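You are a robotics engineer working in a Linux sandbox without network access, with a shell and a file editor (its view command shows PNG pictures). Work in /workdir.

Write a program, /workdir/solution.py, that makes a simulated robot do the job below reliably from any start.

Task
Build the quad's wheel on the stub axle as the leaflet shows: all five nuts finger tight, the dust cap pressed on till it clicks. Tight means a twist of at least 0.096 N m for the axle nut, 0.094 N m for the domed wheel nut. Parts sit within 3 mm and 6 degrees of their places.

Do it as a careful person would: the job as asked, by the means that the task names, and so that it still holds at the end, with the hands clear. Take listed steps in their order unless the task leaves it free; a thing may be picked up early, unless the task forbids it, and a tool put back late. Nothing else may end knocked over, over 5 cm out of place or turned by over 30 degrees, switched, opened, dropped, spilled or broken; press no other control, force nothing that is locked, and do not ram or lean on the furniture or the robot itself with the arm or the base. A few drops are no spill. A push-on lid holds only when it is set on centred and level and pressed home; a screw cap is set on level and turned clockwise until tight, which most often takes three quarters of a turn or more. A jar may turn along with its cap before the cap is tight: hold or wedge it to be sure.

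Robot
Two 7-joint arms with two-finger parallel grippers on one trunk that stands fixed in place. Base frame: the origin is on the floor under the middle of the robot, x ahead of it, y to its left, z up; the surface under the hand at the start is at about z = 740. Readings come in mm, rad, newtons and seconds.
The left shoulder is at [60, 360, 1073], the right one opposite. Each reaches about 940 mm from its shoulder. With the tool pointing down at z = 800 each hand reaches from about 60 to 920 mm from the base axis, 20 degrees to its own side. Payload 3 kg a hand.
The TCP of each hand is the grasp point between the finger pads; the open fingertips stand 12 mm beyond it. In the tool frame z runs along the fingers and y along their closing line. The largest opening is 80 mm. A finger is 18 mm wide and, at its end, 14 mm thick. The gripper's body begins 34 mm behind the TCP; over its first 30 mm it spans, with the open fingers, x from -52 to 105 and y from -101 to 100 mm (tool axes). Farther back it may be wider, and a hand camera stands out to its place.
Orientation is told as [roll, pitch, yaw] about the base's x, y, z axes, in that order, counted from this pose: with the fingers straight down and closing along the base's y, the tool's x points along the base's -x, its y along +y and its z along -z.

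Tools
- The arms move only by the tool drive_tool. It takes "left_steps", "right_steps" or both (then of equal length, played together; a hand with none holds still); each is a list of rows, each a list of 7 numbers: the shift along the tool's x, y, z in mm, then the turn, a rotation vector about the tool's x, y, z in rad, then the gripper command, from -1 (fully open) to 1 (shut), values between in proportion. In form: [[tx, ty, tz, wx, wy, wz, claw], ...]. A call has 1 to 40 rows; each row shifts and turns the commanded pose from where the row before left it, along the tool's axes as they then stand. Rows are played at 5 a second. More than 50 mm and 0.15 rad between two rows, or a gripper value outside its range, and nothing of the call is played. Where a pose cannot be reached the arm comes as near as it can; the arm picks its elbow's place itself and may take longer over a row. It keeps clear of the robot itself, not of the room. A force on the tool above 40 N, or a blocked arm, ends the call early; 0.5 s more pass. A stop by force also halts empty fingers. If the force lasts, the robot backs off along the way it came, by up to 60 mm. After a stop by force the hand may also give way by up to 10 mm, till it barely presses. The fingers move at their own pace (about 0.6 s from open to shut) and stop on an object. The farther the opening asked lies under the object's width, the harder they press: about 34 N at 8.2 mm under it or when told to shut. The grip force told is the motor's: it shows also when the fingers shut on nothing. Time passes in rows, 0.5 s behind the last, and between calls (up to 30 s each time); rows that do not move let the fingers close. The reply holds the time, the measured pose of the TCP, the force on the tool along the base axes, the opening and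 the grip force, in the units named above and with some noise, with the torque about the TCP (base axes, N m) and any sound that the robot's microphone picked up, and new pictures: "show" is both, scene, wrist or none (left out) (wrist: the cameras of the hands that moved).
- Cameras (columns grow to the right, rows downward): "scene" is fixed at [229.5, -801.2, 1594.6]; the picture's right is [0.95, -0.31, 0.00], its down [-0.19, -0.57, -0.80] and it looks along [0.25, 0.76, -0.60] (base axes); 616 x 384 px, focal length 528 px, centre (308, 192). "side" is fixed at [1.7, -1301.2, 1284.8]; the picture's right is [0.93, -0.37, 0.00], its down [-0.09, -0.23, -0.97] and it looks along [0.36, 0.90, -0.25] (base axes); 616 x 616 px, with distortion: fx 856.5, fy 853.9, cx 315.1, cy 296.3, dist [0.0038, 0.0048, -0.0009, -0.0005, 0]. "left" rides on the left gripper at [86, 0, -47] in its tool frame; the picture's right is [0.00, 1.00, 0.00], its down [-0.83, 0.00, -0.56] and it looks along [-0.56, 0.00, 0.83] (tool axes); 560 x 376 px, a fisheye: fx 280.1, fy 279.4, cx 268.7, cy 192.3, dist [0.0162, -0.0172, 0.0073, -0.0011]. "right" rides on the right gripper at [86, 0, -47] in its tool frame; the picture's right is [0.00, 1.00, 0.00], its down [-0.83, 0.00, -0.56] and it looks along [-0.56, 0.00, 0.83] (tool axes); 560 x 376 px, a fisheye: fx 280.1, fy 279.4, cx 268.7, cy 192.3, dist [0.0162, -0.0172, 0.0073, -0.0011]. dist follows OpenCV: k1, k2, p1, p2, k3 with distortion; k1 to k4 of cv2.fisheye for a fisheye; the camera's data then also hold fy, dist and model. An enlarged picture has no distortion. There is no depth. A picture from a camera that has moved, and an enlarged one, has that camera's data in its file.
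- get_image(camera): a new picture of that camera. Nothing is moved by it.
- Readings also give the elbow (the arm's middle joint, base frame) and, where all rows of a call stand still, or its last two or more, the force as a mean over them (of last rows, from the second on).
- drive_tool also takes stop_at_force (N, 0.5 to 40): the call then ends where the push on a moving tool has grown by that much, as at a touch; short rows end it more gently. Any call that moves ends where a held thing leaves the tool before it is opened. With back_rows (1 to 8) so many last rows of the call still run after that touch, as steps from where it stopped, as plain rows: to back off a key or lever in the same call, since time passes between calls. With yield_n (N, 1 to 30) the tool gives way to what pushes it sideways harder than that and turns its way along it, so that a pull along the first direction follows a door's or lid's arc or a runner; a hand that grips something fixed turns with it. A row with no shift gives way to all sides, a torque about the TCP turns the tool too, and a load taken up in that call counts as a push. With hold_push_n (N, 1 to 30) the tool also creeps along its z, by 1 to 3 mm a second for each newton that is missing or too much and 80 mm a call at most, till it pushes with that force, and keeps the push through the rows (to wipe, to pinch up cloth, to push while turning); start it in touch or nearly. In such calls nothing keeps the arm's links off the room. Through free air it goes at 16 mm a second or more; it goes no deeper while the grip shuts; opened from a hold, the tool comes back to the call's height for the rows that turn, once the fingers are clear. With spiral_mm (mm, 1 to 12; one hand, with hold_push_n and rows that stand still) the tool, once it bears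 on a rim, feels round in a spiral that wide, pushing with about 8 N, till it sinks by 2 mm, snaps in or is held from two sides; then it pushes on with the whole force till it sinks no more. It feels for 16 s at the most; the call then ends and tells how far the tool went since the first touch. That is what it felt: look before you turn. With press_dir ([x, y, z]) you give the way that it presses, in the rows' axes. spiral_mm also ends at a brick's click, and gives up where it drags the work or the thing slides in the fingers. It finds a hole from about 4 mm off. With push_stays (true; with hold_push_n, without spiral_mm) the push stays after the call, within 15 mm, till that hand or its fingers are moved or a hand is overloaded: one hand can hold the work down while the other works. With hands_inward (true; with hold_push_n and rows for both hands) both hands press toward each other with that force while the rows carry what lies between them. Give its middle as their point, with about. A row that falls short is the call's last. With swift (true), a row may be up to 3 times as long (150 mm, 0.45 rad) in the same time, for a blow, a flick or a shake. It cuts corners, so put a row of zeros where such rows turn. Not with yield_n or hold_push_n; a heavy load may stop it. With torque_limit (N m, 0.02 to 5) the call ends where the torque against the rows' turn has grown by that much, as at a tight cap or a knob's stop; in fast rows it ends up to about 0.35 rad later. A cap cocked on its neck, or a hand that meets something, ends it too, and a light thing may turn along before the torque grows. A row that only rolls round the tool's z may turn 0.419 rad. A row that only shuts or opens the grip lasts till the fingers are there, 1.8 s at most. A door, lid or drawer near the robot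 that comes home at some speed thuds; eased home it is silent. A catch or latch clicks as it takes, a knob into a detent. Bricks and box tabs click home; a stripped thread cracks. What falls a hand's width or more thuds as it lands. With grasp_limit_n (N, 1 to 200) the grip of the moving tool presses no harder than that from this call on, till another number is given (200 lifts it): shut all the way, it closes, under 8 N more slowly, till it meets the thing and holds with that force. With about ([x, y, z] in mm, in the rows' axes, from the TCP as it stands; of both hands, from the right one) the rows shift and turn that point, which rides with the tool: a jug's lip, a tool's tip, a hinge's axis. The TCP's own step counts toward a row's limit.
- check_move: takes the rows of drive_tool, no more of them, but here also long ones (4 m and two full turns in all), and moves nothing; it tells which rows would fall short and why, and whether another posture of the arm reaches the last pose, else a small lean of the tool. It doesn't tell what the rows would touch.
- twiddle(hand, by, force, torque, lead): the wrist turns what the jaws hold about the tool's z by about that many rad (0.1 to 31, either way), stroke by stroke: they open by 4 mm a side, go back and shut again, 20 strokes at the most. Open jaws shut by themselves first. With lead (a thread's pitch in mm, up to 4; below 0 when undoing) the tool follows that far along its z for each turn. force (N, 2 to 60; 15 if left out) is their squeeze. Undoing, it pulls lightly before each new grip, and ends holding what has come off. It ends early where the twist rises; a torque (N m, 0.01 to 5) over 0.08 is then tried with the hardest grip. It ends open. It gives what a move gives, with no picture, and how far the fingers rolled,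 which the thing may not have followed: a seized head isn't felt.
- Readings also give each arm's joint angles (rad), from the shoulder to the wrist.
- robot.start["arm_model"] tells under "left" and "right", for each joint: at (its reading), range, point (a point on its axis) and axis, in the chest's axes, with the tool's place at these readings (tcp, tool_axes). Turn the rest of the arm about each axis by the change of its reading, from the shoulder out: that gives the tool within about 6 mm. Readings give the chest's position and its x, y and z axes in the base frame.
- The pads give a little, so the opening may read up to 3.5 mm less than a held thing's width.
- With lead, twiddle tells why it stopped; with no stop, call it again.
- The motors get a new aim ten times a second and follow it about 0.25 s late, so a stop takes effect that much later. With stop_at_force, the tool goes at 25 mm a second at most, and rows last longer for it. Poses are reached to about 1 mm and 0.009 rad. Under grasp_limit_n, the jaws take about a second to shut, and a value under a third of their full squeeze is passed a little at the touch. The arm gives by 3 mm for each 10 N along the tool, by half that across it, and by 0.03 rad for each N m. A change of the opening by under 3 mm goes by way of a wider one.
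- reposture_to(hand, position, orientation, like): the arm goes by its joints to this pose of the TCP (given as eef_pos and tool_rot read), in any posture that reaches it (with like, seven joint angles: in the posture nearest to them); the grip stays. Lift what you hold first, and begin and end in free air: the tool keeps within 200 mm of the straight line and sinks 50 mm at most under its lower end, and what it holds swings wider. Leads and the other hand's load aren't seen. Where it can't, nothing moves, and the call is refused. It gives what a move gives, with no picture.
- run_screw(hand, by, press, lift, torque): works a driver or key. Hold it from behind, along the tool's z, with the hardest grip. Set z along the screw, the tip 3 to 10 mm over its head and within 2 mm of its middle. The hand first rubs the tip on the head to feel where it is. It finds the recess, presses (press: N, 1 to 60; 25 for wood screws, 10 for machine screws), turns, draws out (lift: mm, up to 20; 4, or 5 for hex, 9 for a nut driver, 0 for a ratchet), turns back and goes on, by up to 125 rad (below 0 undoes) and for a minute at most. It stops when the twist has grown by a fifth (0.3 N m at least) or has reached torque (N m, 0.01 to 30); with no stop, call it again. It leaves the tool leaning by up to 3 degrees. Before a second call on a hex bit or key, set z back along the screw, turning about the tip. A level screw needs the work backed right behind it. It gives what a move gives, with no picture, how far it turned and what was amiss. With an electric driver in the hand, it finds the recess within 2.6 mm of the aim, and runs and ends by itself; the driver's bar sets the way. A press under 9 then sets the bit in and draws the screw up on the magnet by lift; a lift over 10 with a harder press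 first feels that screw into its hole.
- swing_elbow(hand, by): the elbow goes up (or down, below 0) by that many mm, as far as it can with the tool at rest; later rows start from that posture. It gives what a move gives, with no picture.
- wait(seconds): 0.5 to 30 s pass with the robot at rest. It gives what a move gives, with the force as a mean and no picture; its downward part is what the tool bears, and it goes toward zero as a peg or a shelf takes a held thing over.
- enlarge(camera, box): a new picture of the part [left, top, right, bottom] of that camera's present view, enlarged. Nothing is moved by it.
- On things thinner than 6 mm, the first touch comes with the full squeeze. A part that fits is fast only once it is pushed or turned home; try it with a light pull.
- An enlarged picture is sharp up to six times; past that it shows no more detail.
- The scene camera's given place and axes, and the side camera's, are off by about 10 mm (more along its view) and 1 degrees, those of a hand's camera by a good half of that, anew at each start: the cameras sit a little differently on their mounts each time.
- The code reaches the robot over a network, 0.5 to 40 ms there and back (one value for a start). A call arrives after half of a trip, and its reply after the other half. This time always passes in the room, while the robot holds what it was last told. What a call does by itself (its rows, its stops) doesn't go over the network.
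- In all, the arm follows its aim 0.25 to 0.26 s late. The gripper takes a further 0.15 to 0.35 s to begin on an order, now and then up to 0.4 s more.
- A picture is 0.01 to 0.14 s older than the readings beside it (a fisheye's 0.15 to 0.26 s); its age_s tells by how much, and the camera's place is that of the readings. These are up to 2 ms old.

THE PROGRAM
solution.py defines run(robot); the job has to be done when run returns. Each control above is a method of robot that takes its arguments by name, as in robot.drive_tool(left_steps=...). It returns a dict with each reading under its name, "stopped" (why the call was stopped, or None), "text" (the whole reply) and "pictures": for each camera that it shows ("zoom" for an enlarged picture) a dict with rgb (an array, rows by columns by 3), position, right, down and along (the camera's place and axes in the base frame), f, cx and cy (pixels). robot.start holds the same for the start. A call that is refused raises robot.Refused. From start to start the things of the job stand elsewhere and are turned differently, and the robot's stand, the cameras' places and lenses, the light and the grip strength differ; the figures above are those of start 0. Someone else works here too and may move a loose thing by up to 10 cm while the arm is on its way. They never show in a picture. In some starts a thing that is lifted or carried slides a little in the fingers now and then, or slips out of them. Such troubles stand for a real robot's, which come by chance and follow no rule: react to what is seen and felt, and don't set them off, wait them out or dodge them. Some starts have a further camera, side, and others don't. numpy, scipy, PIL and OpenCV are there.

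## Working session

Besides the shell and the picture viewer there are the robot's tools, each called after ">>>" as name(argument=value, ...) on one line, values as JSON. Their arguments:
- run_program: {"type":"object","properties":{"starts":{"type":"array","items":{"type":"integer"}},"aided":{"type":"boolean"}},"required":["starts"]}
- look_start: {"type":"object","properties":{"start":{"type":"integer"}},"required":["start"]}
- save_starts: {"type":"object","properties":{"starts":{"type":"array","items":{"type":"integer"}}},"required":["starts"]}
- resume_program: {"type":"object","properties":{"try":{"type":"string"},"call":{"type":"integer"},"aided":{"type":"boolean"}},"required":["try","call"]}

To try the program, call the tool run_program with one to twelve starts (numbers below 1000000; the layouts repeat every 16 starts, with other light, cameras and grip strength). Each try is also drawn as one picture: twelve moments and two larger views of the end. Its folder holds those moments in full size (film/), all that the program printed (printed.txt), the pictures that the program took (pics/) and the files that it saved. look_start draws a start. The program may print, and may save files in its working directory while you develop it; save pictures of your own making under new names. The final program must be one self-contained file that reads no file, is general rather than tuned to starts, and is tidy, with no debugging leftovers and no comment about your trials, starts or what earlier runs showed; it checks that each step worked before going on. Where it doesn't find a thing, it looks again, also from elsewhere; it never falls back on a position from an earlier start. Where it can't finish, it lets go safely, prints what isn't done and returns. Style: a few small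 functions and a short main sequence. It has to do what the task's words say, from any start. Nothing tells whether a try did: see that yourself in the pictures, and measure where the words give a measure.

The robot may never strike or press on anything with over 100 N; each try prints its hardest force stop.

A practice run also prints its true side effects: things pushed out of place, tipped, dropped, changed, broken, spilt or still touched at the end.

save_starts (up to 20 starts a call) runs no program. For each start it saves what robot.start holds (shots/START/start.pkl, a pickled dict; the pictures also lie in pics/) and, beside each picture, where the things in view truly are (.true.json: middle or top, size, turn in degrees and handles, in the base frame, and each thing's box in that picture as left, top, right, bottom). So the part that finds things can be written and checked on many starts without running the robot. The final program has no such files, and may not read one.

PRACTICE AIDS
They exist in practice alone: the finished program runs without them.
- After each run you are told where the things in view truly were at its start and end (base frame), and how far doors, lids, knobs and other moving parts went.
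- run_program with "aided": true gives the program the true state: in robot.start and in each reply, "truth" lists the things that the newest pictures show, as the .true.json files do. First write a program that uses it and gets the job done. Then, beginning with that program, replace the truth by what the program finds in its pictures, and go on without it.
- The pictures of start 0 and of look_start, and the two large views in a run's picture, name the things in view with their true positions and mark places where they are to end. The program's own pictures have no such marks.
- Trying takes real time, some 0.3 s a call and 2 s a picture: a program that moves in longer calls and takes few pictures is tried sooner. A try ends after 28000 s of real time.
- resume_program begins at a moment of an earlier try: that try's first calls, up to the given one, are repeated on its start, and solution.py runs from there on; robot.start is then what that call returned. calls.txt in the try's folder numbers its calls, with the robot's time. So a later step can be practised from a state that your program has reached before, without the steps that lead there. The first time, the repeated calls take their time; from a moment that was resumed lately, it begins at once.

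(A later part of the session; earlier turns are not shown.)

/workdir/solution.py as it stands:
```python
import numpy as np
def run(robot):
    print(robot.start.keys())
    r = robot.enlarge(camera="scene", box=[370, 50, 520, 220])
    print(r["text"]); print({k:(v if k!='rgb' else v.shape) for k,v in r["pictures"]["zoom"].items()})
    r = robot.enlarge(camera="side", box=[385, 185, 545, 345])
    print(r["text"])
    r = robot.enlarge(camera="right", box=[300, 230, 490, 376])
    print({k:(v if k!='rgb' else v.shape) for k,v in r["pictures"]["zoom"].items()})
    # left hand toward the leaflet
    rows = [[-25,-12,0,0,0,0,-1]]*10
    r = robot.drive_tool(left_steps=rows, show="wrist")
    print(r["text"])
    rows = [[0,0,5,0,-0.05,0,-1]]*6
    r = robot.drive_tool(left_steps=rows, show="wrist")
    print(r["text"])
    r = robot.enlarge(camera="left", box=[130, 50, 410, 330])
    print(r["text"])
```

View /workdir/runs/002_start0/film.png

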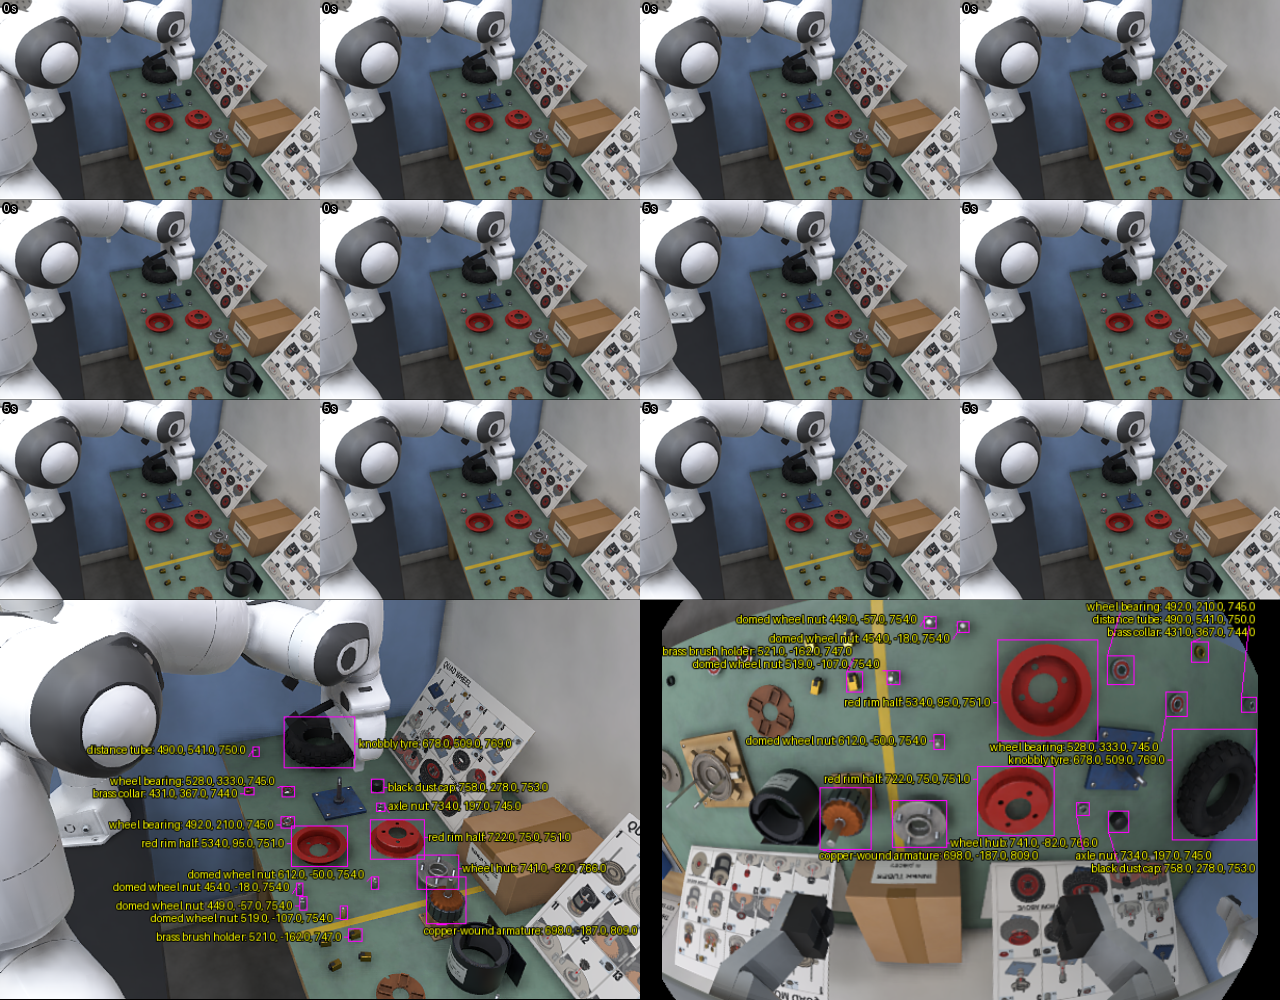

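View /workdir/runs/002_start0/pics/006_zoom.png

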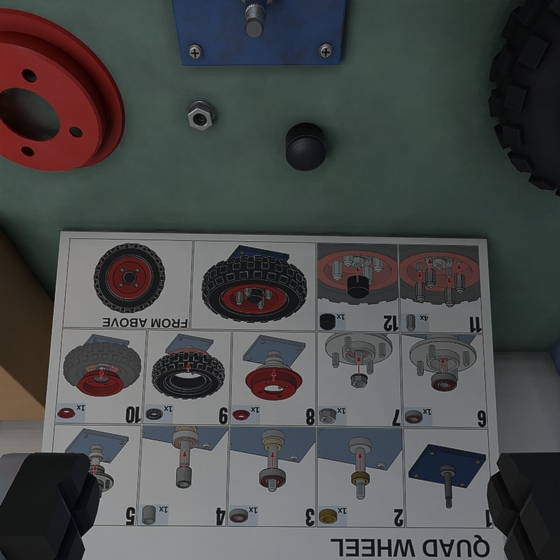

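View /workdir/runs/002_start0/pics/005_left.png

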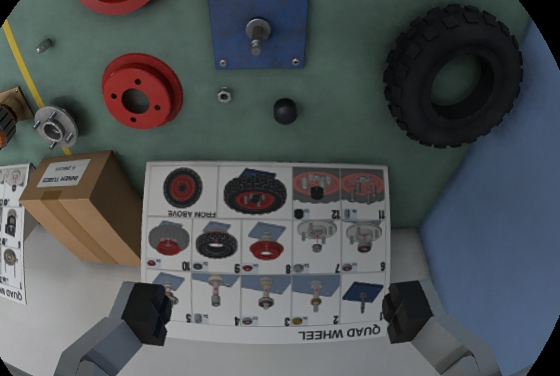

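View /workdir/runs/002_start0/pics/002_zoom.png

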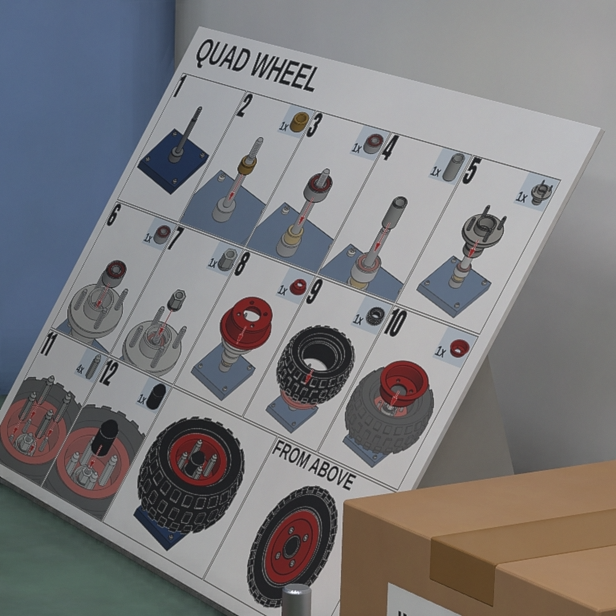

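```bash
cd /workdir; mkdir -p my; cat > my/mont.py <<'EOF'
import sys, cv2, numpy as np
def mont(files, out, cols=3, scale=1.0, labels=None):
    ims=[cv2.imread(f) if isinstance(f,str) else f for f in files]
    h=max(i.shape[0] for i in ims); w=max(i.shape[1] for i in ims)
    rows=(len(ims)+cols-1)//cols
    M=np.zeros((rows*h,cols*w,3),np.uint8)
    for k,i in enumerate(ims):
        r,c=divmod(k,cols); M[r*h:r*h+i.shape[0],c*w:c*w+i.shape[1]]=i
        lab = labels[k] if labels else (files[k].split('/')[-1][:-4] if isinstance(files[k],str) else str(k))
        cv2.putText(M,str(lab),(c*w+4,r*h+16),0,0.55,(0,255,255),1,cv2.LINE_AA)
    if scale!=1: M=cv2.resize(M,None,fx=scale,fy=scale,interpolation=cv2.INTER_AREA)
    cv2.imwrite(out,M)
if __name__=='__main__':
    mont(sys.argv[4:], sys.argv[1], int(sys.argv[2]), float(sys.argv[3]))
EOF
python3 - <<'EOF'
import sys; sys.path.insert(0,'/workdir/my')
from mont import mont
import pickle, json, os
mont([f'shots/{i}/pics/000_scene.png' for i in range(1,10)],'my/m1.png',3,1,labels=list(range(1,10)))
mont([f'shots/{i}/pics/000_scene.png' for i in range(10,16)],'my/m2.png',3,1,labels=list(range(10,16)))
for i in range(16):
    d=pickle.load(open(f'shots/{i}/start.pkl','rb'))
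    print(i, d['left_eef_pos'], d['right_eef_pos'], d['left_tool_rot'], d['right_tool_rot'], d['chest position'], list(d['pictures']), d['pictures']['scene']['position'], d['pictures']['left']['f'], d['pictures']['left']['rgb'].shape, d['pictures']['left'].get('model'), d['pictures']['scene']['f'])
EOF
```

```text
0 [375.1, 380.7, 1082.5] [539.0, -38.5, 1093.6] [0.0, 0.0, 0.0] [0.0, 0.0, 0.0] [-0.1, -0.1, 1073.1] ['scene', 'right', 'left', 'side'] [ 229.5 -801.2 1594.6] 280.1 (376, 560, 3) fisheye 527.5
1 [425.4, 318.9, 1084.6] [520.7, -100.5, 1089.1] [0.0, 0.0, 0.0] [0.0, 0.0, 0.0] [0.1, 0.1, 1072.9] ['scene', 'right', 'left', 'side'] [  88.5 -131.7 1657.7] 280.1 (376, 560, 3) fisheye 500.1
2 [580.9, 358.1, 1116.5] [409.0, -32.8, 1061.7] [0.0, 0.0, 0.0] [0.0, 0.0, 0.0] [-0.3, -0.1, 1073.0] ['scene', 'right', 'left', 'side'] [ 269.5 -733.5 1672.7] 280.1 (376, 560, 3) fisheye 527.5
3 [606.4, 286.5, 1054.5] [622.7, -270.1, 1075.7] [0.0, 0.0, 0.0] [0.0, 0.0, 0.0] [-0.1, -0.1, 1073.2] ['scene', 'right', 'left', 'side'] [ 375.7 -593.  1378.7] 280.1 (376, 560, 3) fisheye 510.6
4 [532.5, 389.7, 1076.0] [648.0, -107.9, 1069.9] [0.0, 0.0, 0.0] [0.0, 0.0, 0.0] [-0.1, 0.1, 1073.0] ['scene', 'right', 'left', 'side'] [ 938.7 -404.  1516.5] 280.1 (376, 560, 3) fisheye 380.9
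5 [593.8, 368.7, 1085.3] [596.4, -238.5, 1062.0] [0.0, 0.0, 0.0] [0.0, 0.0, 0.0] [-0.0, 0.1, 1073.0] ['scene', 'right', 'left', 'side'] [ 938.  -367.5 1541.1] 280.1 (376, 560, 3) fisheye 441.3
6 [450.8, 273.2, 1033.8] [645.9, -207.2, 1044.3] [0.0, 0.0, 0.0] [0.0, 0.0, 0.0] [-0.2, 0.0, 1073.2] ['scene', 'right', 'left', 'side'] [1000.1 -468.7 1452.3] 280.1 (376, 560, 3) fisheye 468.1
7 [580.7, 300.5, 1063.5] [634.7, -172.7, 1046.1] [0.0, 0.0, 0.0] [0.0, 0.0, 0.0] [-0.1, -0.1, 1073.0] ['scene', 'right', 'left', 'side'] [ 362.6 -535.8 1396.2] 280.1 (376, 560, 3) fisheye 527.5
8 [610.6, 305.7, 1057.8] [625.5, -173.2, 1113.0] [0.0, 0.0, 0.0] [0.0, 0.0, 0.0] [0.1, 0.1, 1073.2] ['scene', 'right', 'left', 'side'] [ 152.8 -198.9 1537.7] 280.1 (376, 560, 3) fisheye 483.9
9 [398.4, 351.3, 1095.0] [553.1, -112.5, 1024.2] [0.0, 0.0, 0.0] [0.0, 0.0, 0.0] [-0.0, 0.1, 1073.1] ['scene', 'right', 'left', 'side'] [ 782.9 -334.7 1591.1] 280.1 (376, 560, 3) fisheye 389.9
10 [522.3, 420.4, 1023.7] [531.3, -52.6, 1114.3] [0.0, 0.0, 0.0] [0.0, 0.0, 0.0] [-0.1, -0.0, 1073.0] ['scene', 'right', 'left', 'side'] [ 790.4 -160.  1646.1] 280.1 (376, 560, 3) fisheye 449.2
11 [466.2, 253.0, 1076.7] [635.9, -156.6, 1049.3] [0.0, 0.0, 0.0] [0.0, 0.0, 0.0] [-0.1, 0.0, 1073.0] ['scene', 'right', 'left', 'side'] [ 982.8 -187.9 1641. ] 280.1 (376, 560, 3) fisheye 439.6
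12 [435.8, 378.0, 1048.0] [593.0, -36.5, 1076.6] [0.0, 0.0, 0.0] [0.0, 0.0, 0.0] [-0.1, 0.0, 1073.0] ['scene', 'right', 'left', 'side'] [  43.5 -218.8 1578.3] 280.1 (376, 560, 3) fisheye 429.3
13 [424.3, 300.4, 1089.4] [515.8, -119.8, 1052.0] [0.0, 0.0, 0.0] [0.0, 0.0, 0.0] [0.0, -0.1, 1073.0] ['scene', 'right', 'left', 'side'] [ 768.5 -405.7 1536.7] 280.1 (376, 560, 3) fisheye 401.8
14 [453.0, 432.6, 1118.6] [484.9, 17.4, 1066.6] [0.0, 0.0, 0.0] [0.0, 0.0, 0.0] [0.2, -0.2, 1073.0] ['scene', 'right', 'left', 'side'] [ 619.9 -227.7 1658.7] 280.1 (376, 560, 3) fisheye 421.6
15 [387.7, 338.5, 1066.6] [654.1, -176.1, 1025.7] [0.0, 0.0, 0.0] [0.0, 0.0, 0.0] [-0.1, -0.0, 1072.9] ['scene', 'right', 'left', 'side'] [1067.  -456.9 1866.1] 280.1 (376, 560, 3) fisheye 527.5
```

View /workdir/my/m1.png

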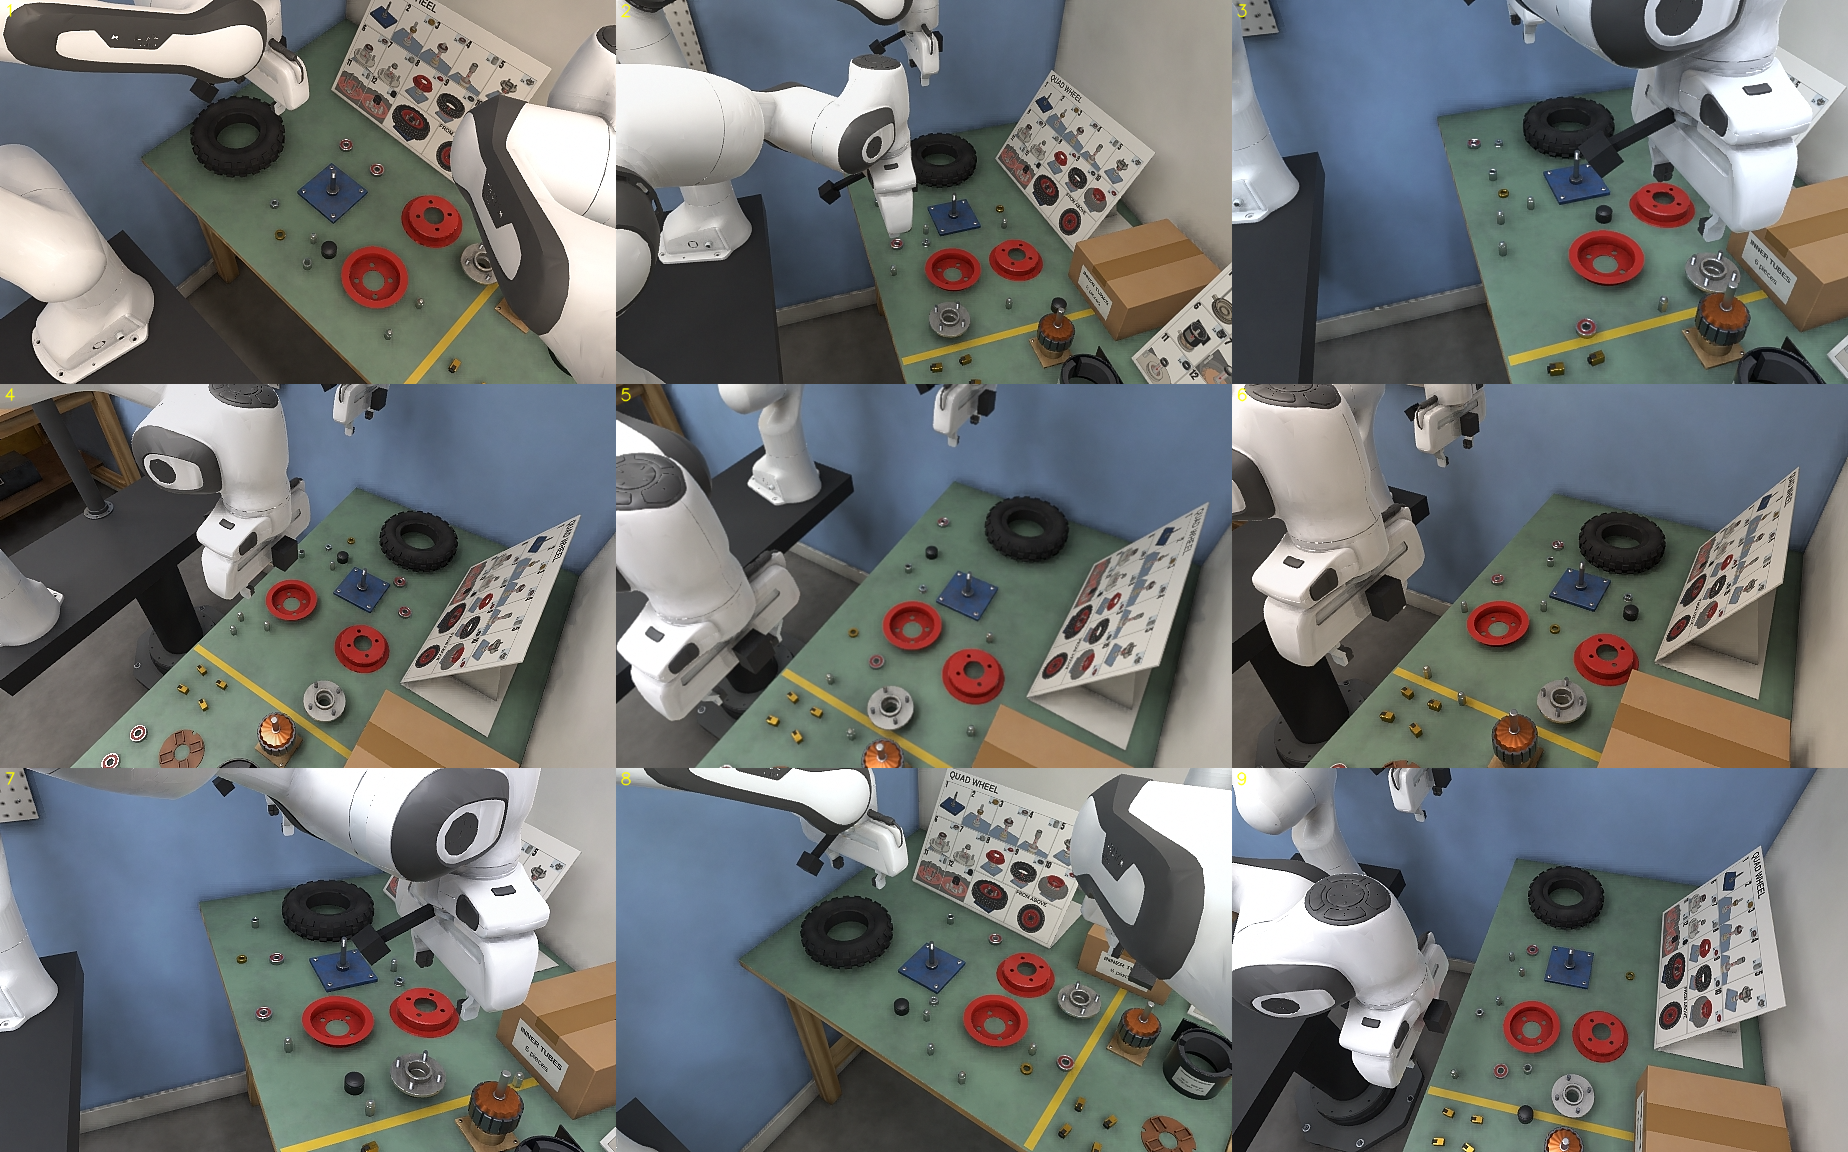

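```bash
cd /workdir; python3 - <<'EOF'
import json, glob, collections, pickle
import numpy as np
allp=collections.defaultdict(list)
for i in range(16):
    T={}
    for f in glob.glob(f'shots/{i}/pics/*.true.json'):
        for t in json.load(open(f))['things']:
            T[(t['name'],tuple(t['centre']))]=t
    if not T: continue
    print(i, '; '.join(f"{k[0].split()[-1] if 'nut' not in k[0] else k[0].split()[0]} {int(k[1][0])},{int(k[1][1])}" + (f" t{t['tilt']}" if t['tilt'] else '') for k,t in sorted(T.items())), set(t['foot_top_z'][0] for t in T.values()))
    for k,t in T.items(): allp[k[0]+str(t['tilt'])].append(k[1])
for k,v in allp.items():
    v=np.array(v); print(k,len(v),v.min(0),v.max(0))
for i in range(16):
    d=pickle.load(open(f'shots/{i}/start.pkl','rb'))
    p=d['pictures']['left']; q=d['pictures']['right']
    print(i, np.round(p['position']-d['left_eef_pos'],1), p['along'], np.round(q['position']-d['right_eef_pos'],1), q['along'], p['cx'],p['cy'],p['dist'], d['pictures']['side']['position'])
EOF
```

```text
0 axle 734,197; cap 758,278; holder 521,-162; collar 431,367; armature 698,-187; tube 490,541; domed 449,-57; domed 454,-18; domed 519,-107; domed 612,-50; tyre 678,509; half 534,95; half 722,75 t180; bearing 492,210; bearing 528,333; hub 741,-82 {746.0, 740.0}
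2 axle 543,176; cap 760,-98; holder 461,-162; holder 521,-162; collar 766,240; tube 461,354; domed 442,104; domed 553,214; domed 660,-61; domed 751,177; tyre 671,468; half 573,62; half 732,60 t180; bearing 472,191; bearing 508,245; hub 517,-77 {740.0}
3 axle 569,396; cap 702,77; holder 571,-266; collar 536,207; armature 748,-237; tube 527,268; domed 495,42; domed 511,125; domed 577,150; domed 707,-154; tyre 736,382; half 659,-37; half 826,77 t180; bearing 513,410; bearing 578,-157; hub 803,-133 {746.0, 740.0}
4 axle 532,275; cap 589,259; holder 571,-212; collar 571,336; armature 748,-237; tube 486,205; domed 490,-57; domed 502,-96; domed 560,-41; domed 583,215; tyre 737,424; half 564,52; half 774,44 t180; bearing 759,272; bearing 813,190; hub 779,-124 {746.0, 740.0}
5 axle 589,208; cap 549,318; holder 571,-216; collar 521,23; armature 748,-187; tube 526,242; domed 552,-94; domed 657,-164; domed 785,157; domed 842,-46; tyre 725,507; half 627,97; half 793,65 t180; bearing 515,439; bearing 607,-12; hub 696,-90 {746.0, 740.0}
7 axle 782,173; cap 595,-47; holder 571,-162; collar 498,347; armature 748,-187; tube 557,470; domed 519,66; domed 600,-99; domed 790,217; domed 845,-123; tyre 727,445; half 618,90; half 786,77 t180; bearing 500,164; bearing 569,323; hub 688,-77 {746.0, 740.0}
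8 axle 662,184; cap 606,226; holder 621,-162; collar 632,-51; armature 798,-187; tube 891,300; domed 541,33; domed 558,116; domed 618,170; domed 673,-42; tyre 698,463; half 685,49; half 843,65 t180; bearing 686,-104; bearing 899,176; hub 818,-66 {746.0, 740.0}
10 axle 745,302; cap 491,380; holder 521,-112; collar 531,285; armature 698,-137; tube 586,-50; domed 455,122; domed 564,40; domed 614,95; domed 652,104; tyre 554,573; half 546,191; half 743,115 t180; bearing 496,-34; bearing 685,378; hub 673,-10 {746.0, 740.0}
11 axle 528,295; cap 527,136; holder 621,-162; collar 842,232; armature 798,-187; tube 831,176; domed 539,-105; domed 578,-119; domed 731,358; domed 791,-114; tyre 739,500; half 637,126; half 831,50 t180; bearing 572,-5; bearing 584,247; hub 684,-63 {746.0, 740.0}
13 axle 624,323; cap 532,85; holder 511,-211; holder 571,-212; collar 665,320; tube 660,109; domed 547,139; domed 608,96; domed 643,61; domed 650,-172; tyre 699,465; half 788,7 t180; half 794,209; bearing 598,-53; bearing 671,-2; hub 747,-125 {740.0}
15 axle 595,56; cap 636,-62; holder 621,-162; collar 587,379; armature 798,-187; tube 660,260; domed 536,98; domed 563,167; domed 592,0; domed 877,205; tyre 767,440; half 700,99; half 843,65 t180; bearing 593,209; bearing 716,-17; hub 815,-76 {746.0, 740.0}
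brass collar0 11 [431. -51. 744.] [842. 379. 744.]
distance tube0 11 [461. -50. 750.] [891. 541. 750.]
wheel bearing0 22 [ 472. -157.  745.] [899. 439. 745.]
wheel hub0 11 [ 517. -133.  766.] [818. -10. 766.]
red rim half180 11 [722.   7. 751.] [843. 115. 751.]
red rim half0 11 [534. -37. 751.] [794. 209. 751.]
knobbly tyre0 11 [554. 382. 769.] [767. 573. 769.]
axle nut0 11 [528.  56. 745.] [782. 396. 745.]
domed wheel nut0 44 [ 442. -172.  754.] [877. 358. 754.]
black dust cap0 11 [491. -98. 753.] [760. 380. 753.]
copper-wound armature0 9 [ 698. -237.  809.] [ 798. -137.  809.]
brass brush holder0 13 [ 461. -266.  747.] [ 621. -112.  747.]
0 [-86.   -0.7  47.2] [ 0.5628 -0.0012 -0.8265] [-85.2   0.1  47.9] [ 0.5629 -0.0011 -0.8265] 268.7 192.3 [ 0.0162 -0.0172  0.0073 -0.0011] [    1.7 -1301.2  1284.8]
1 [-85.    0.1  47.3] [ 5.628e-01  6.000e-04 -8.266e-01] [-86.3   0.3  47.9] [ 5.624e-01  5.000e-04 -8.269e-01] 268.7 192.3 [ 0.0162 -0.0172  0.0073 -0.0011] [-204.6 -342.3 1079.6]
2 [-86.3  -0.5  47.3] [ 5.630e-01 -5.000e-04 -8.265e-01] [-85.2   0.   48.2] [ 5.630e-01 -6.000e-04 -8.265e-01] 268.7 192.3 [ 0.0162 -0.0172  0.0073 -0.0011] [   77.7 -1289.3  1351.5]
3 [-85.   -0.1  47.5] [ 5.636e-01 -8.000e-04 -8.261e-01] [-86.    0.5  48.3] [ 5.635e-01 -8.000e-04 -8.262e-01] 268.7 192.3 [ 0.0162 -0.0172  0.0073 -0.0011] [    9.8 -1334.1  1335.7]
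4 [-85.1   1.   47.3] [ 5.627e-01  2.000e-04 -8.267e-01] [-86.5   0.2  48.2] [ 5.625e-01  1.000e-04 -8.268e-01] 268.7 192.3 [ 0.0162 -0.0172  0.0073 -0.0011] [ 147.  -591.5 1130.9]
5 [-85.2  -0.6  47. ] [ 5.639e-01  4.000e-04 -8.259e-01] [-85.7   0.4  47.9] [ 5.636e-01 -5.000e-04 -8.261e-01] 268.7 192.3 [ 0.0162 -0.0172  0.0073 -0.0011] [ 195.2 -529.9 1277.2]
6 [-85.3   0.7  47.4] [ 5.616e-01  3.000e-04 -8.274e-01] [-86.6   0.2  48.2] [ 5.619e-01  6.000e-04 -8.272e-01] 268.7 192.3 [ 0.0162 -0.0172  0.0073 -0.0011] [ 137.4 -948.  1200.9]
7 [-85.3  -0.6  47.6] [ 5.620e-01  7.000e-04 -8.272e-01] [-85.6   0.6  47.8] [ 5.621e-01  8.000e-04 -8.271e-01] 268.7 192.3 [ 0.0162 -0.0172  0.0073 -0.0011] [ 300.7  177.2 2141.7]
8 [-86.   -0.6  47.6] [ 5.619e-01 -1.000e-04 -8.273e-01] [-85.1   0.1  48.1] [ 5.618e-01  2.000e-04 -8.273e-01] 268.7 192.3 [ 0.0162 -0.0172  0.0073 -0.0011] [ 228.3 -851.3 1375.1]
9 [-85.   -0.2  47.4] [ 5.624e-01 -8.000e-04 -8.270e-01] [-85.8   0.4  48.1] [ 0.5621 -0.0011 -0.8271] 268.7 192.3 [ 0.0162 -0.0172  0.0073 -0.0011] [ 234.6 -852.9 1343. ]
10 [-85.7  -1.1  47.3] [ 5.617e-01  3.000e-04 -8.274e-01] [-85.    0.4  48. ] [ 5.621e-01  1.000e-04 -8.271e-01] 268.7 192.3 [ 0.0162 -0.0172  0.0073 -0.0011] [ 226.3 -480.6 1132.3]
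11 [-86.   -0.7  47.4] [ 0.5637  0.0014 -0.8259] [-85.    0.1  48.3] [ 0.5638  0.0016 -0.826 ] 268.7 192.3 [ 0.0162 -0.0172  0.0073 -0.0011] [ 226.4 -566.3 1102.3]
12 [-86.2  -0.6  47.3] [ 5.618e-01  2.000e-04 -8.272e-01] [-85.3  -0.1  48.1] [ 5.618e-01 -1.000e-04 -8.273e-01] 268.7 192.3 [ 0.0162 -0.0172  0.0073 -0.0011] [ 165.4 -569.1 1071.2]
13 [-85.8   0.5  47.3] [ 5.621e-01  6.000e-04 -8.271e-01] [-86.4  -0.3  48.4] [ 5.620e-01  1.000e-04 -8.272e-01] 268.7 192.3 [ 0.0162 -0.0172  0.0073 -0.0011] [ 138.7 -800.8 1415.4]
14 [-86.9  -0.6  47.3] [ 5.624e-01  3.000e-04 -8.269e-01] [-85.2  -0.5  48.3] [ 5.623e-01  2.000e-04 -8.270e-01] 268.7 192.3 [ 0.0162 -0.0172  0.0073 -0.0011] [ 151.1 -754.5 1403.9]
15 [-85.2   0.3  47.3] [ 5.622e-01 -8.000e-04 -8.270e-01] [-86.4   0.1  48.1] [ 0.5622 -0.0009 -0.827 ] 268.7 192.3 [ 0.0162 -0.0172  0.0073 -0.0011] [ 368.2 -950.4 1224.8]
```

```bash
cd /workdir; cat > my/lib0.py <<'EOF'
import numpy as np, cv2, pickle, time
from scipy.spatial.transform import Rotation as Rot
DOWN = np.diag([-1.0, 1.0, -1.0])
def ori(yaw=0.0, pitch=0.0, roll=0.0):
    return Rot.from_euler("z", yaw).as_matrix() @ Rot.from_euler("xy", [roll, pitch]).as_matrix() @ DOWN
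class Arm:
    def __init__(s, robot, side):
        s.robot, s.side, s.claw = robot, side, -1.0
        s.take(robot.start)
    def take(s, r):
        s.r = r
        s.p = np.array(r[s.side+"_eef_pos"], float)
        s.R = Rot.from_euler("xyz", r[s.side+"_tool_rot"]).as_matrix() @ DOWN
        s.F = np.array(r[s.side+"_ft_force"]); s.T = np.array(r[s.side+"_wrist_torque"])
        s.w = r[s.side+"_width"]; s.gf = r[s.side+"_gripper_force"]; s.q = np.array(r[s.side+"_joint angles"])
        return r
    def drive(s, rows, **k):
        return s.take(s.robot.drive_tool(**{s.side+"_steps": [[float(x) for x in r] for r in rows]}, **k))
    def rows(s, p, R=None, step=40, turn=0.14):
        R = s.R if R is None else R
        rv = Rot.from_matrix(s.R.T @ R).as_rotvec(); d = np.array(p, float)-s.p
        n = max(1, int(np.ceil(max(np.linalg.norm(d)/step, np.linalg.norm(rv)/turn))))
        out=[]; C=s.R
        for i in range(n):
            out.append([*(C.T@d/n), *(rv/n), s.claw]); C = C @ Rot.from_rotvec(rv/n).as_matrix()
        return out
    def move(s, p, R=None, step=40, turn=0.14, settle=3, **k):
        rows = s.rows(p, R, step, turn) + [[0]*6+[s.claw]]*settle
        for i in range(0, len(rows), 40):
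            r = s.drive(rows[i:i+40], **k)
            if r["stopped"]: print("STOP", r["stopped"]); break
        return r
    def grip(s, width, **k):
        s.claw = float(np.clip(1-width/40, -1, 1))
        return s.drive([[0]*6+[s.claw]]*3, **k)
    def cam(s):
        return s.p + s.R @ [86,0,-47], s.R @ np.array([[0,1,0],[-0.8265,0,-0.5629],[-0.5629,0,0.8265]]).T
    def pix(s, P):
        c, M = s.cam(); v = (np.array(P)-c) @ M
        r = np.hypot(v[0], v[1]); th = np.arctan2(r, v[2])
        return np.array([268.7, 192.3]) + 280*th*v[:2]/max(r,1e-9)
    def zoom(s, P, half):
        u = s.pix(P)
        box=[int(max(0,u[0]-half)), int(max(0,u[1]-half)), int(min(560,u[0]+half)), int(min(376,u[1]+half))]
        return s.robot.enlarge(camera=s.side, box=box)["pictures"]["zoom"]
    def aim(s, P, dist, yaw=0, pitch=0):
        R = ori(yaw, pitch)
        p = np.array(P) - R @ (np.array([86,0,-47]) + dist*np.array([-0.5629,0,0.8265]))
        return s.move(p, R)
    def show(s, tag=""):
        e = Rot.from_matrix(s.R @ DOWN).as_euler("xyz")
        print(tag, "t", s.r["t"], "p", s.p, "rot", np.round(e,3), "F", s.F, "T", s.T, "w", s.w, "gf", s.gf, "stop", s.r["stopped"], extra(s.r))
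def extra(r):
    return " | ".join(l for l in r["text"].split("\n") if not l.startswith(("left_","right_","t:","chest","left joints","right joints")))
def truth(r, *names):
    for t in r.get("truth", []):
        if not names or any(n in t["name"] for n in names): print("   ", {k:v for k,v in t.items() if k!="box"})
EOF
cat > my/t1.py <<'EOF'
def run(robot):
    print(robot.start["truth"])
    L = Arm(robot, "left"); Rr = Arm(robot, "right")
    Rr.move([500,-300,1050], ori())
    # leaflet
    L.move([700,215,1030], ori(0,-0.45))
    for box in ([130,60,290,220],[260,60,420,220],[130,170,290,330],[260,170,420,330]):
        robot.enlarge(camera="left", box=box)
    for P,d,h in (([431,367,744],170,30),([490,541,750],190,30),([528,333,745],170,35),([734,197,745],190,30),([758,278,753],190,35),([620,255,780],230,90),([678,509,780],300,115),([534,95,751],230,95),([722,75,751],230,95)):
        L.move([L.p[0],L.p[1],950]); 
        L.aim(P,d); L.show(); L.zoom(P,h)
    L.move([500,400,1050])
    for P,d,h in (([741,-82,766],230,70),([612,-50,754],190,30)):
        Rr.move([Rr.p[0],Rr.p[1],1000]); 
        Rr.aim(P,d); Rr.show(); Rr.zoom(P,h)
EOF
cat my/lib0.py my/t1.py > solution.py
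```

```text
(no output)
```

>>> run_program(starts=[0], aided=true)

```text
start 0: the program ran to its end; ended at 52 s after 40 calls; force stops 2, the hardest at 40 N; side effects: none; picture: runs/003_start0/film.png
truly, at the start (base frame, mm): brass collar middle [431.0, 367.0, 744.0], turned 159.0 degrees; distance tube middle [490.0, 541.0, 750.0], turned -158.0 degrees; wheel bearing middle [492.0, 210.0, 745.0], turned -63.0 degrees; wheel bearing middle [528.0, 333.0, 745.0], turned 34.0 degrees; wheel hub middle [741.0, -82.0, 766.0], turned 13.0 degrees; red rim half middle [722.0, 75.0, 751.0], turned -69.0 degrees; red rim half middle [534.0, 95.0, 751.0], turned 162.0 degrees; knobbly tyre middle [678.0, 509.0, 769.0], turned -23.0 degrees; axle nut middle [734.0, 197.0, 745.0], turned -86.0 degrees; domed wheel nut middle [454.0, -18.0, 754.0], turned -3.0 degrees; domed wheel nut middle [519.0, -107.0, 754.0], turned 13.0 degrees; domed wheel nut middle [449.0, -57.0, 754.0], turned -112.0 degrees; domed wheel nut middle [612.0, -50.0, 754.0], turned 119.0 degrees; black dust cap middle [758.0, 278.0, 753.0], turned -7.0 degrees; copper-wound armature middle [698.0, -187.0, 809.0], turned -90.0 degrees; brass brush holder middle [521.0, -162.0, 747.0], turned 5.0 degrees
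truly, at the end (base frame, mm): brass collar middle [431.0, 367.0, 744.0], turned 159.0 degrees; distance tube middle [490.0, 541.0, 750.0], turned -158.0 degrees; wheel bearing middle [492.0, 210.0, 745.0], turned -63.0 degrees; wheel bearing middle [528.0, 333.0, 745.0], turned 34.0 degrees; wheel hub middle [741.0, -82.0, 766.0], turned 13.0 degrees; red rim half middle [722.0, 75.0, 751.0], turned -69.0 degrees; red rim half middle [534.0, 95.0, 751.0], turned 162.0 degrees; knobbly tyre middle [678.0, 509.0, 769.0], turned -23.0 degrees; axle nut middle [734.0, 197.0, 745.0], turned -86.0 degrees; domed wheel nut middle [454.0, -18.0, 754.0], turned -3.0 degrees; domed wheel nut middle [519.0, -107.0, 754.0], turned 13.0 degrees; domed wheel nut middle [449.0, -57.0, 754.0], turned -112.0 degrees; domed wheel nut middle [612.0, -50.0, 754.0], turned 119.0 degrees; black dust cap middle [758.0, 278.0, 753.0], turned -7.0 degrees; brass brush holder middle [521.0, -162.0, 747.0], turned 5.0 degrees; copper-wound armature middle [698.0, -187.0, 809.0], turned -90.0 degrees
 'foot_top_z': [746.0, 872.0]}, {'name': 'brass brush holder', 'centre': [521.0, -162.0, 747.0], 'size': [24.0, 12.0, 15.0], 'yaw': 5.0, 'tilt': 0, 'foot_top_z': [740.0, 755.0]}]
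 t 10.4 p [420.9 365.7 834.4] rot [ 0.005 -0.004  0.002] F [-0.3  0.1  0.3] T [ 0.02  0.02 -0.01] w 79.7 gf 0.1 stop None 
STOP stopped in row 8 (left hand): the force on the tool passed its limit at 40 N (the readings are from after the stop); the commanded pose is now the measured one
 t 14.1 p [463.3 532.1 862.5] rot [0.009 0.003 0.   ] F [ 0.2 -0.1  0.1] T [-0.04 -0.02  0.03] w 79.7 gf 0.1 stop stopped in row 8 (left hand): the force on the tool passed its limit at 40 N (the readings are from after the stop); the commanded pose is now the measured one stops so far: 1, the hardest at 40 N | stopped in row 8 (left hand): the force on the tool passed its limit at 40 N (the readings are from after the stop); the commanded pose is now the measured one
STOP stopped in row 3 (left hand): the force on the tool passed its limit at 40 N (the readings are from after the stop); the commanded pose is now the measured one
 t 17.3 p [518.3 333.5 839.6] rot [-0.002 -0.002  0.   ] F [0.3 0.  0.2] T [-0.02  0.03 -0.02] w 79.7 gf 0.1 stop None stops so far: 2, the hardest at 40 N
 t 21.6 p [712.8 195.2 856.5] rot [-0.002 -0.002  0.   ] F [0.2 0.  0.3] T [ 0.02  0.   -0.01] w 79.7 gf 0.1 stop None stops so far: 2, the hardest at 40 N
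 t 25.2 p [733.3 276.  863.4] rot [ 0.     0.    -0.007] F [ 0.1  0.6 -0.2] T [0.02 0.02 0.03] w 79.7 gf 0.1 stop None stops so far: 2, the hardest at 40 N
 t 29.0 p [577.  251.5 922.8] rot [ 0.002 -0.002  0.003] F [-0.2  0.5  0.4] T [ 0.   -0.03  0.02] w 79.7 gf 0.0 stop None stops so far: 2, the hardest at 40 N
 t 32.8 p [596.3 513.8 985.4] rot [ 0.    -0.003  0.   ] F [ 0.4 -0.1  0. ] T [-0.01  0.01 -0.01] w 79.7 gf 0.1 stop None stops so far: 2, the hardest at 40 N
 t 37.5 p [490.8  96.1 889.5] rot [-0.002  0.001  0.002] F [-0.1 -0.5 -0.3] T [-0.01  0.   -0.02] w 79.7 gf 0.1 stop None stops so far: 2, the hardest at 40 N
 t 41.1 p [679.2  74.3 896.5] rot [-0.002  0.     0.002] F [0.8 0.3 0.7] T [ 0.    0.02 -0.01] w 79.7 gf 0.1 stop None stops so far: 2, the hardest at 40 N
 t 48.6 p [695.1 -82.2 908.3] rot [0. 0. 0.] F [-0.5 -0.4  0.1] T [ 0.01  0.01 -0.04] w 80.0 gf 0.1 stop None stops so far: 2, the hardest at 40 N
 t 52.4 p [590.6 -53.6 865.5] rot [0. 0. 0.] F [-0.4  0.6  0.1] T [-0.02  0.04 -0.02] w 80.0 gf 0.0 stop None stops so far: 2, the hardest at 40 N
```

```bash
cd /workdir; ls runs/003_start0/pics runs/003_start0/film| tr '\n' ' '; python3 - <<'EOF'
import cv2,glob,sys
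sys.path.insert(0,'my')
from mont import mont
f=sorted(glob.glob('runs/003_start0/pics/*zoom.png'))
mont([cv2.rotate(cv2.imread(x),cv2.ROTATE_180) for x in (f[3],f[2],f[1],f[0])],'my/m1.png',2,1)
mont(f[4:],'my/m2.png',4,0.85)
EOF
```

```text
runs/003_start0/film: 00_0s.png 01_6s.png 02_12s.png 03_12s.png 04_17s.png 05_23s.png 06_29s.png 07_34s.png 08_41s.png 09_41s.png 10_49s.png 11_52s.png  runs/003_start0/pics: 000_left.json 000_left.png 000_right.json 000_right.png 000_scene.json 000_scene.png 000_side.json 000_side.png 004_zoom.json 004_zoom.png 005_zoom.json 005_zoom.png 006_zoom.json 006_zoom.png 007_zoom.json 007_zoom.png 010_zoom.json 010_zoom.png 014_zoom.json 014_zoom.png 018_zoom.json 018_zoom.png 021_zoom.json 021_zoom.png 025_zoom.json 025_zoom.png 029_zoom.json 029_zoom.png 032_zoom.json 032_zoom.png 036_zoom.json 036_zoom.png 040_zoom.json 040_zoom.png 045_zoom.json 045_zoom.png 048_zoom.json 048_zoom.png 
```

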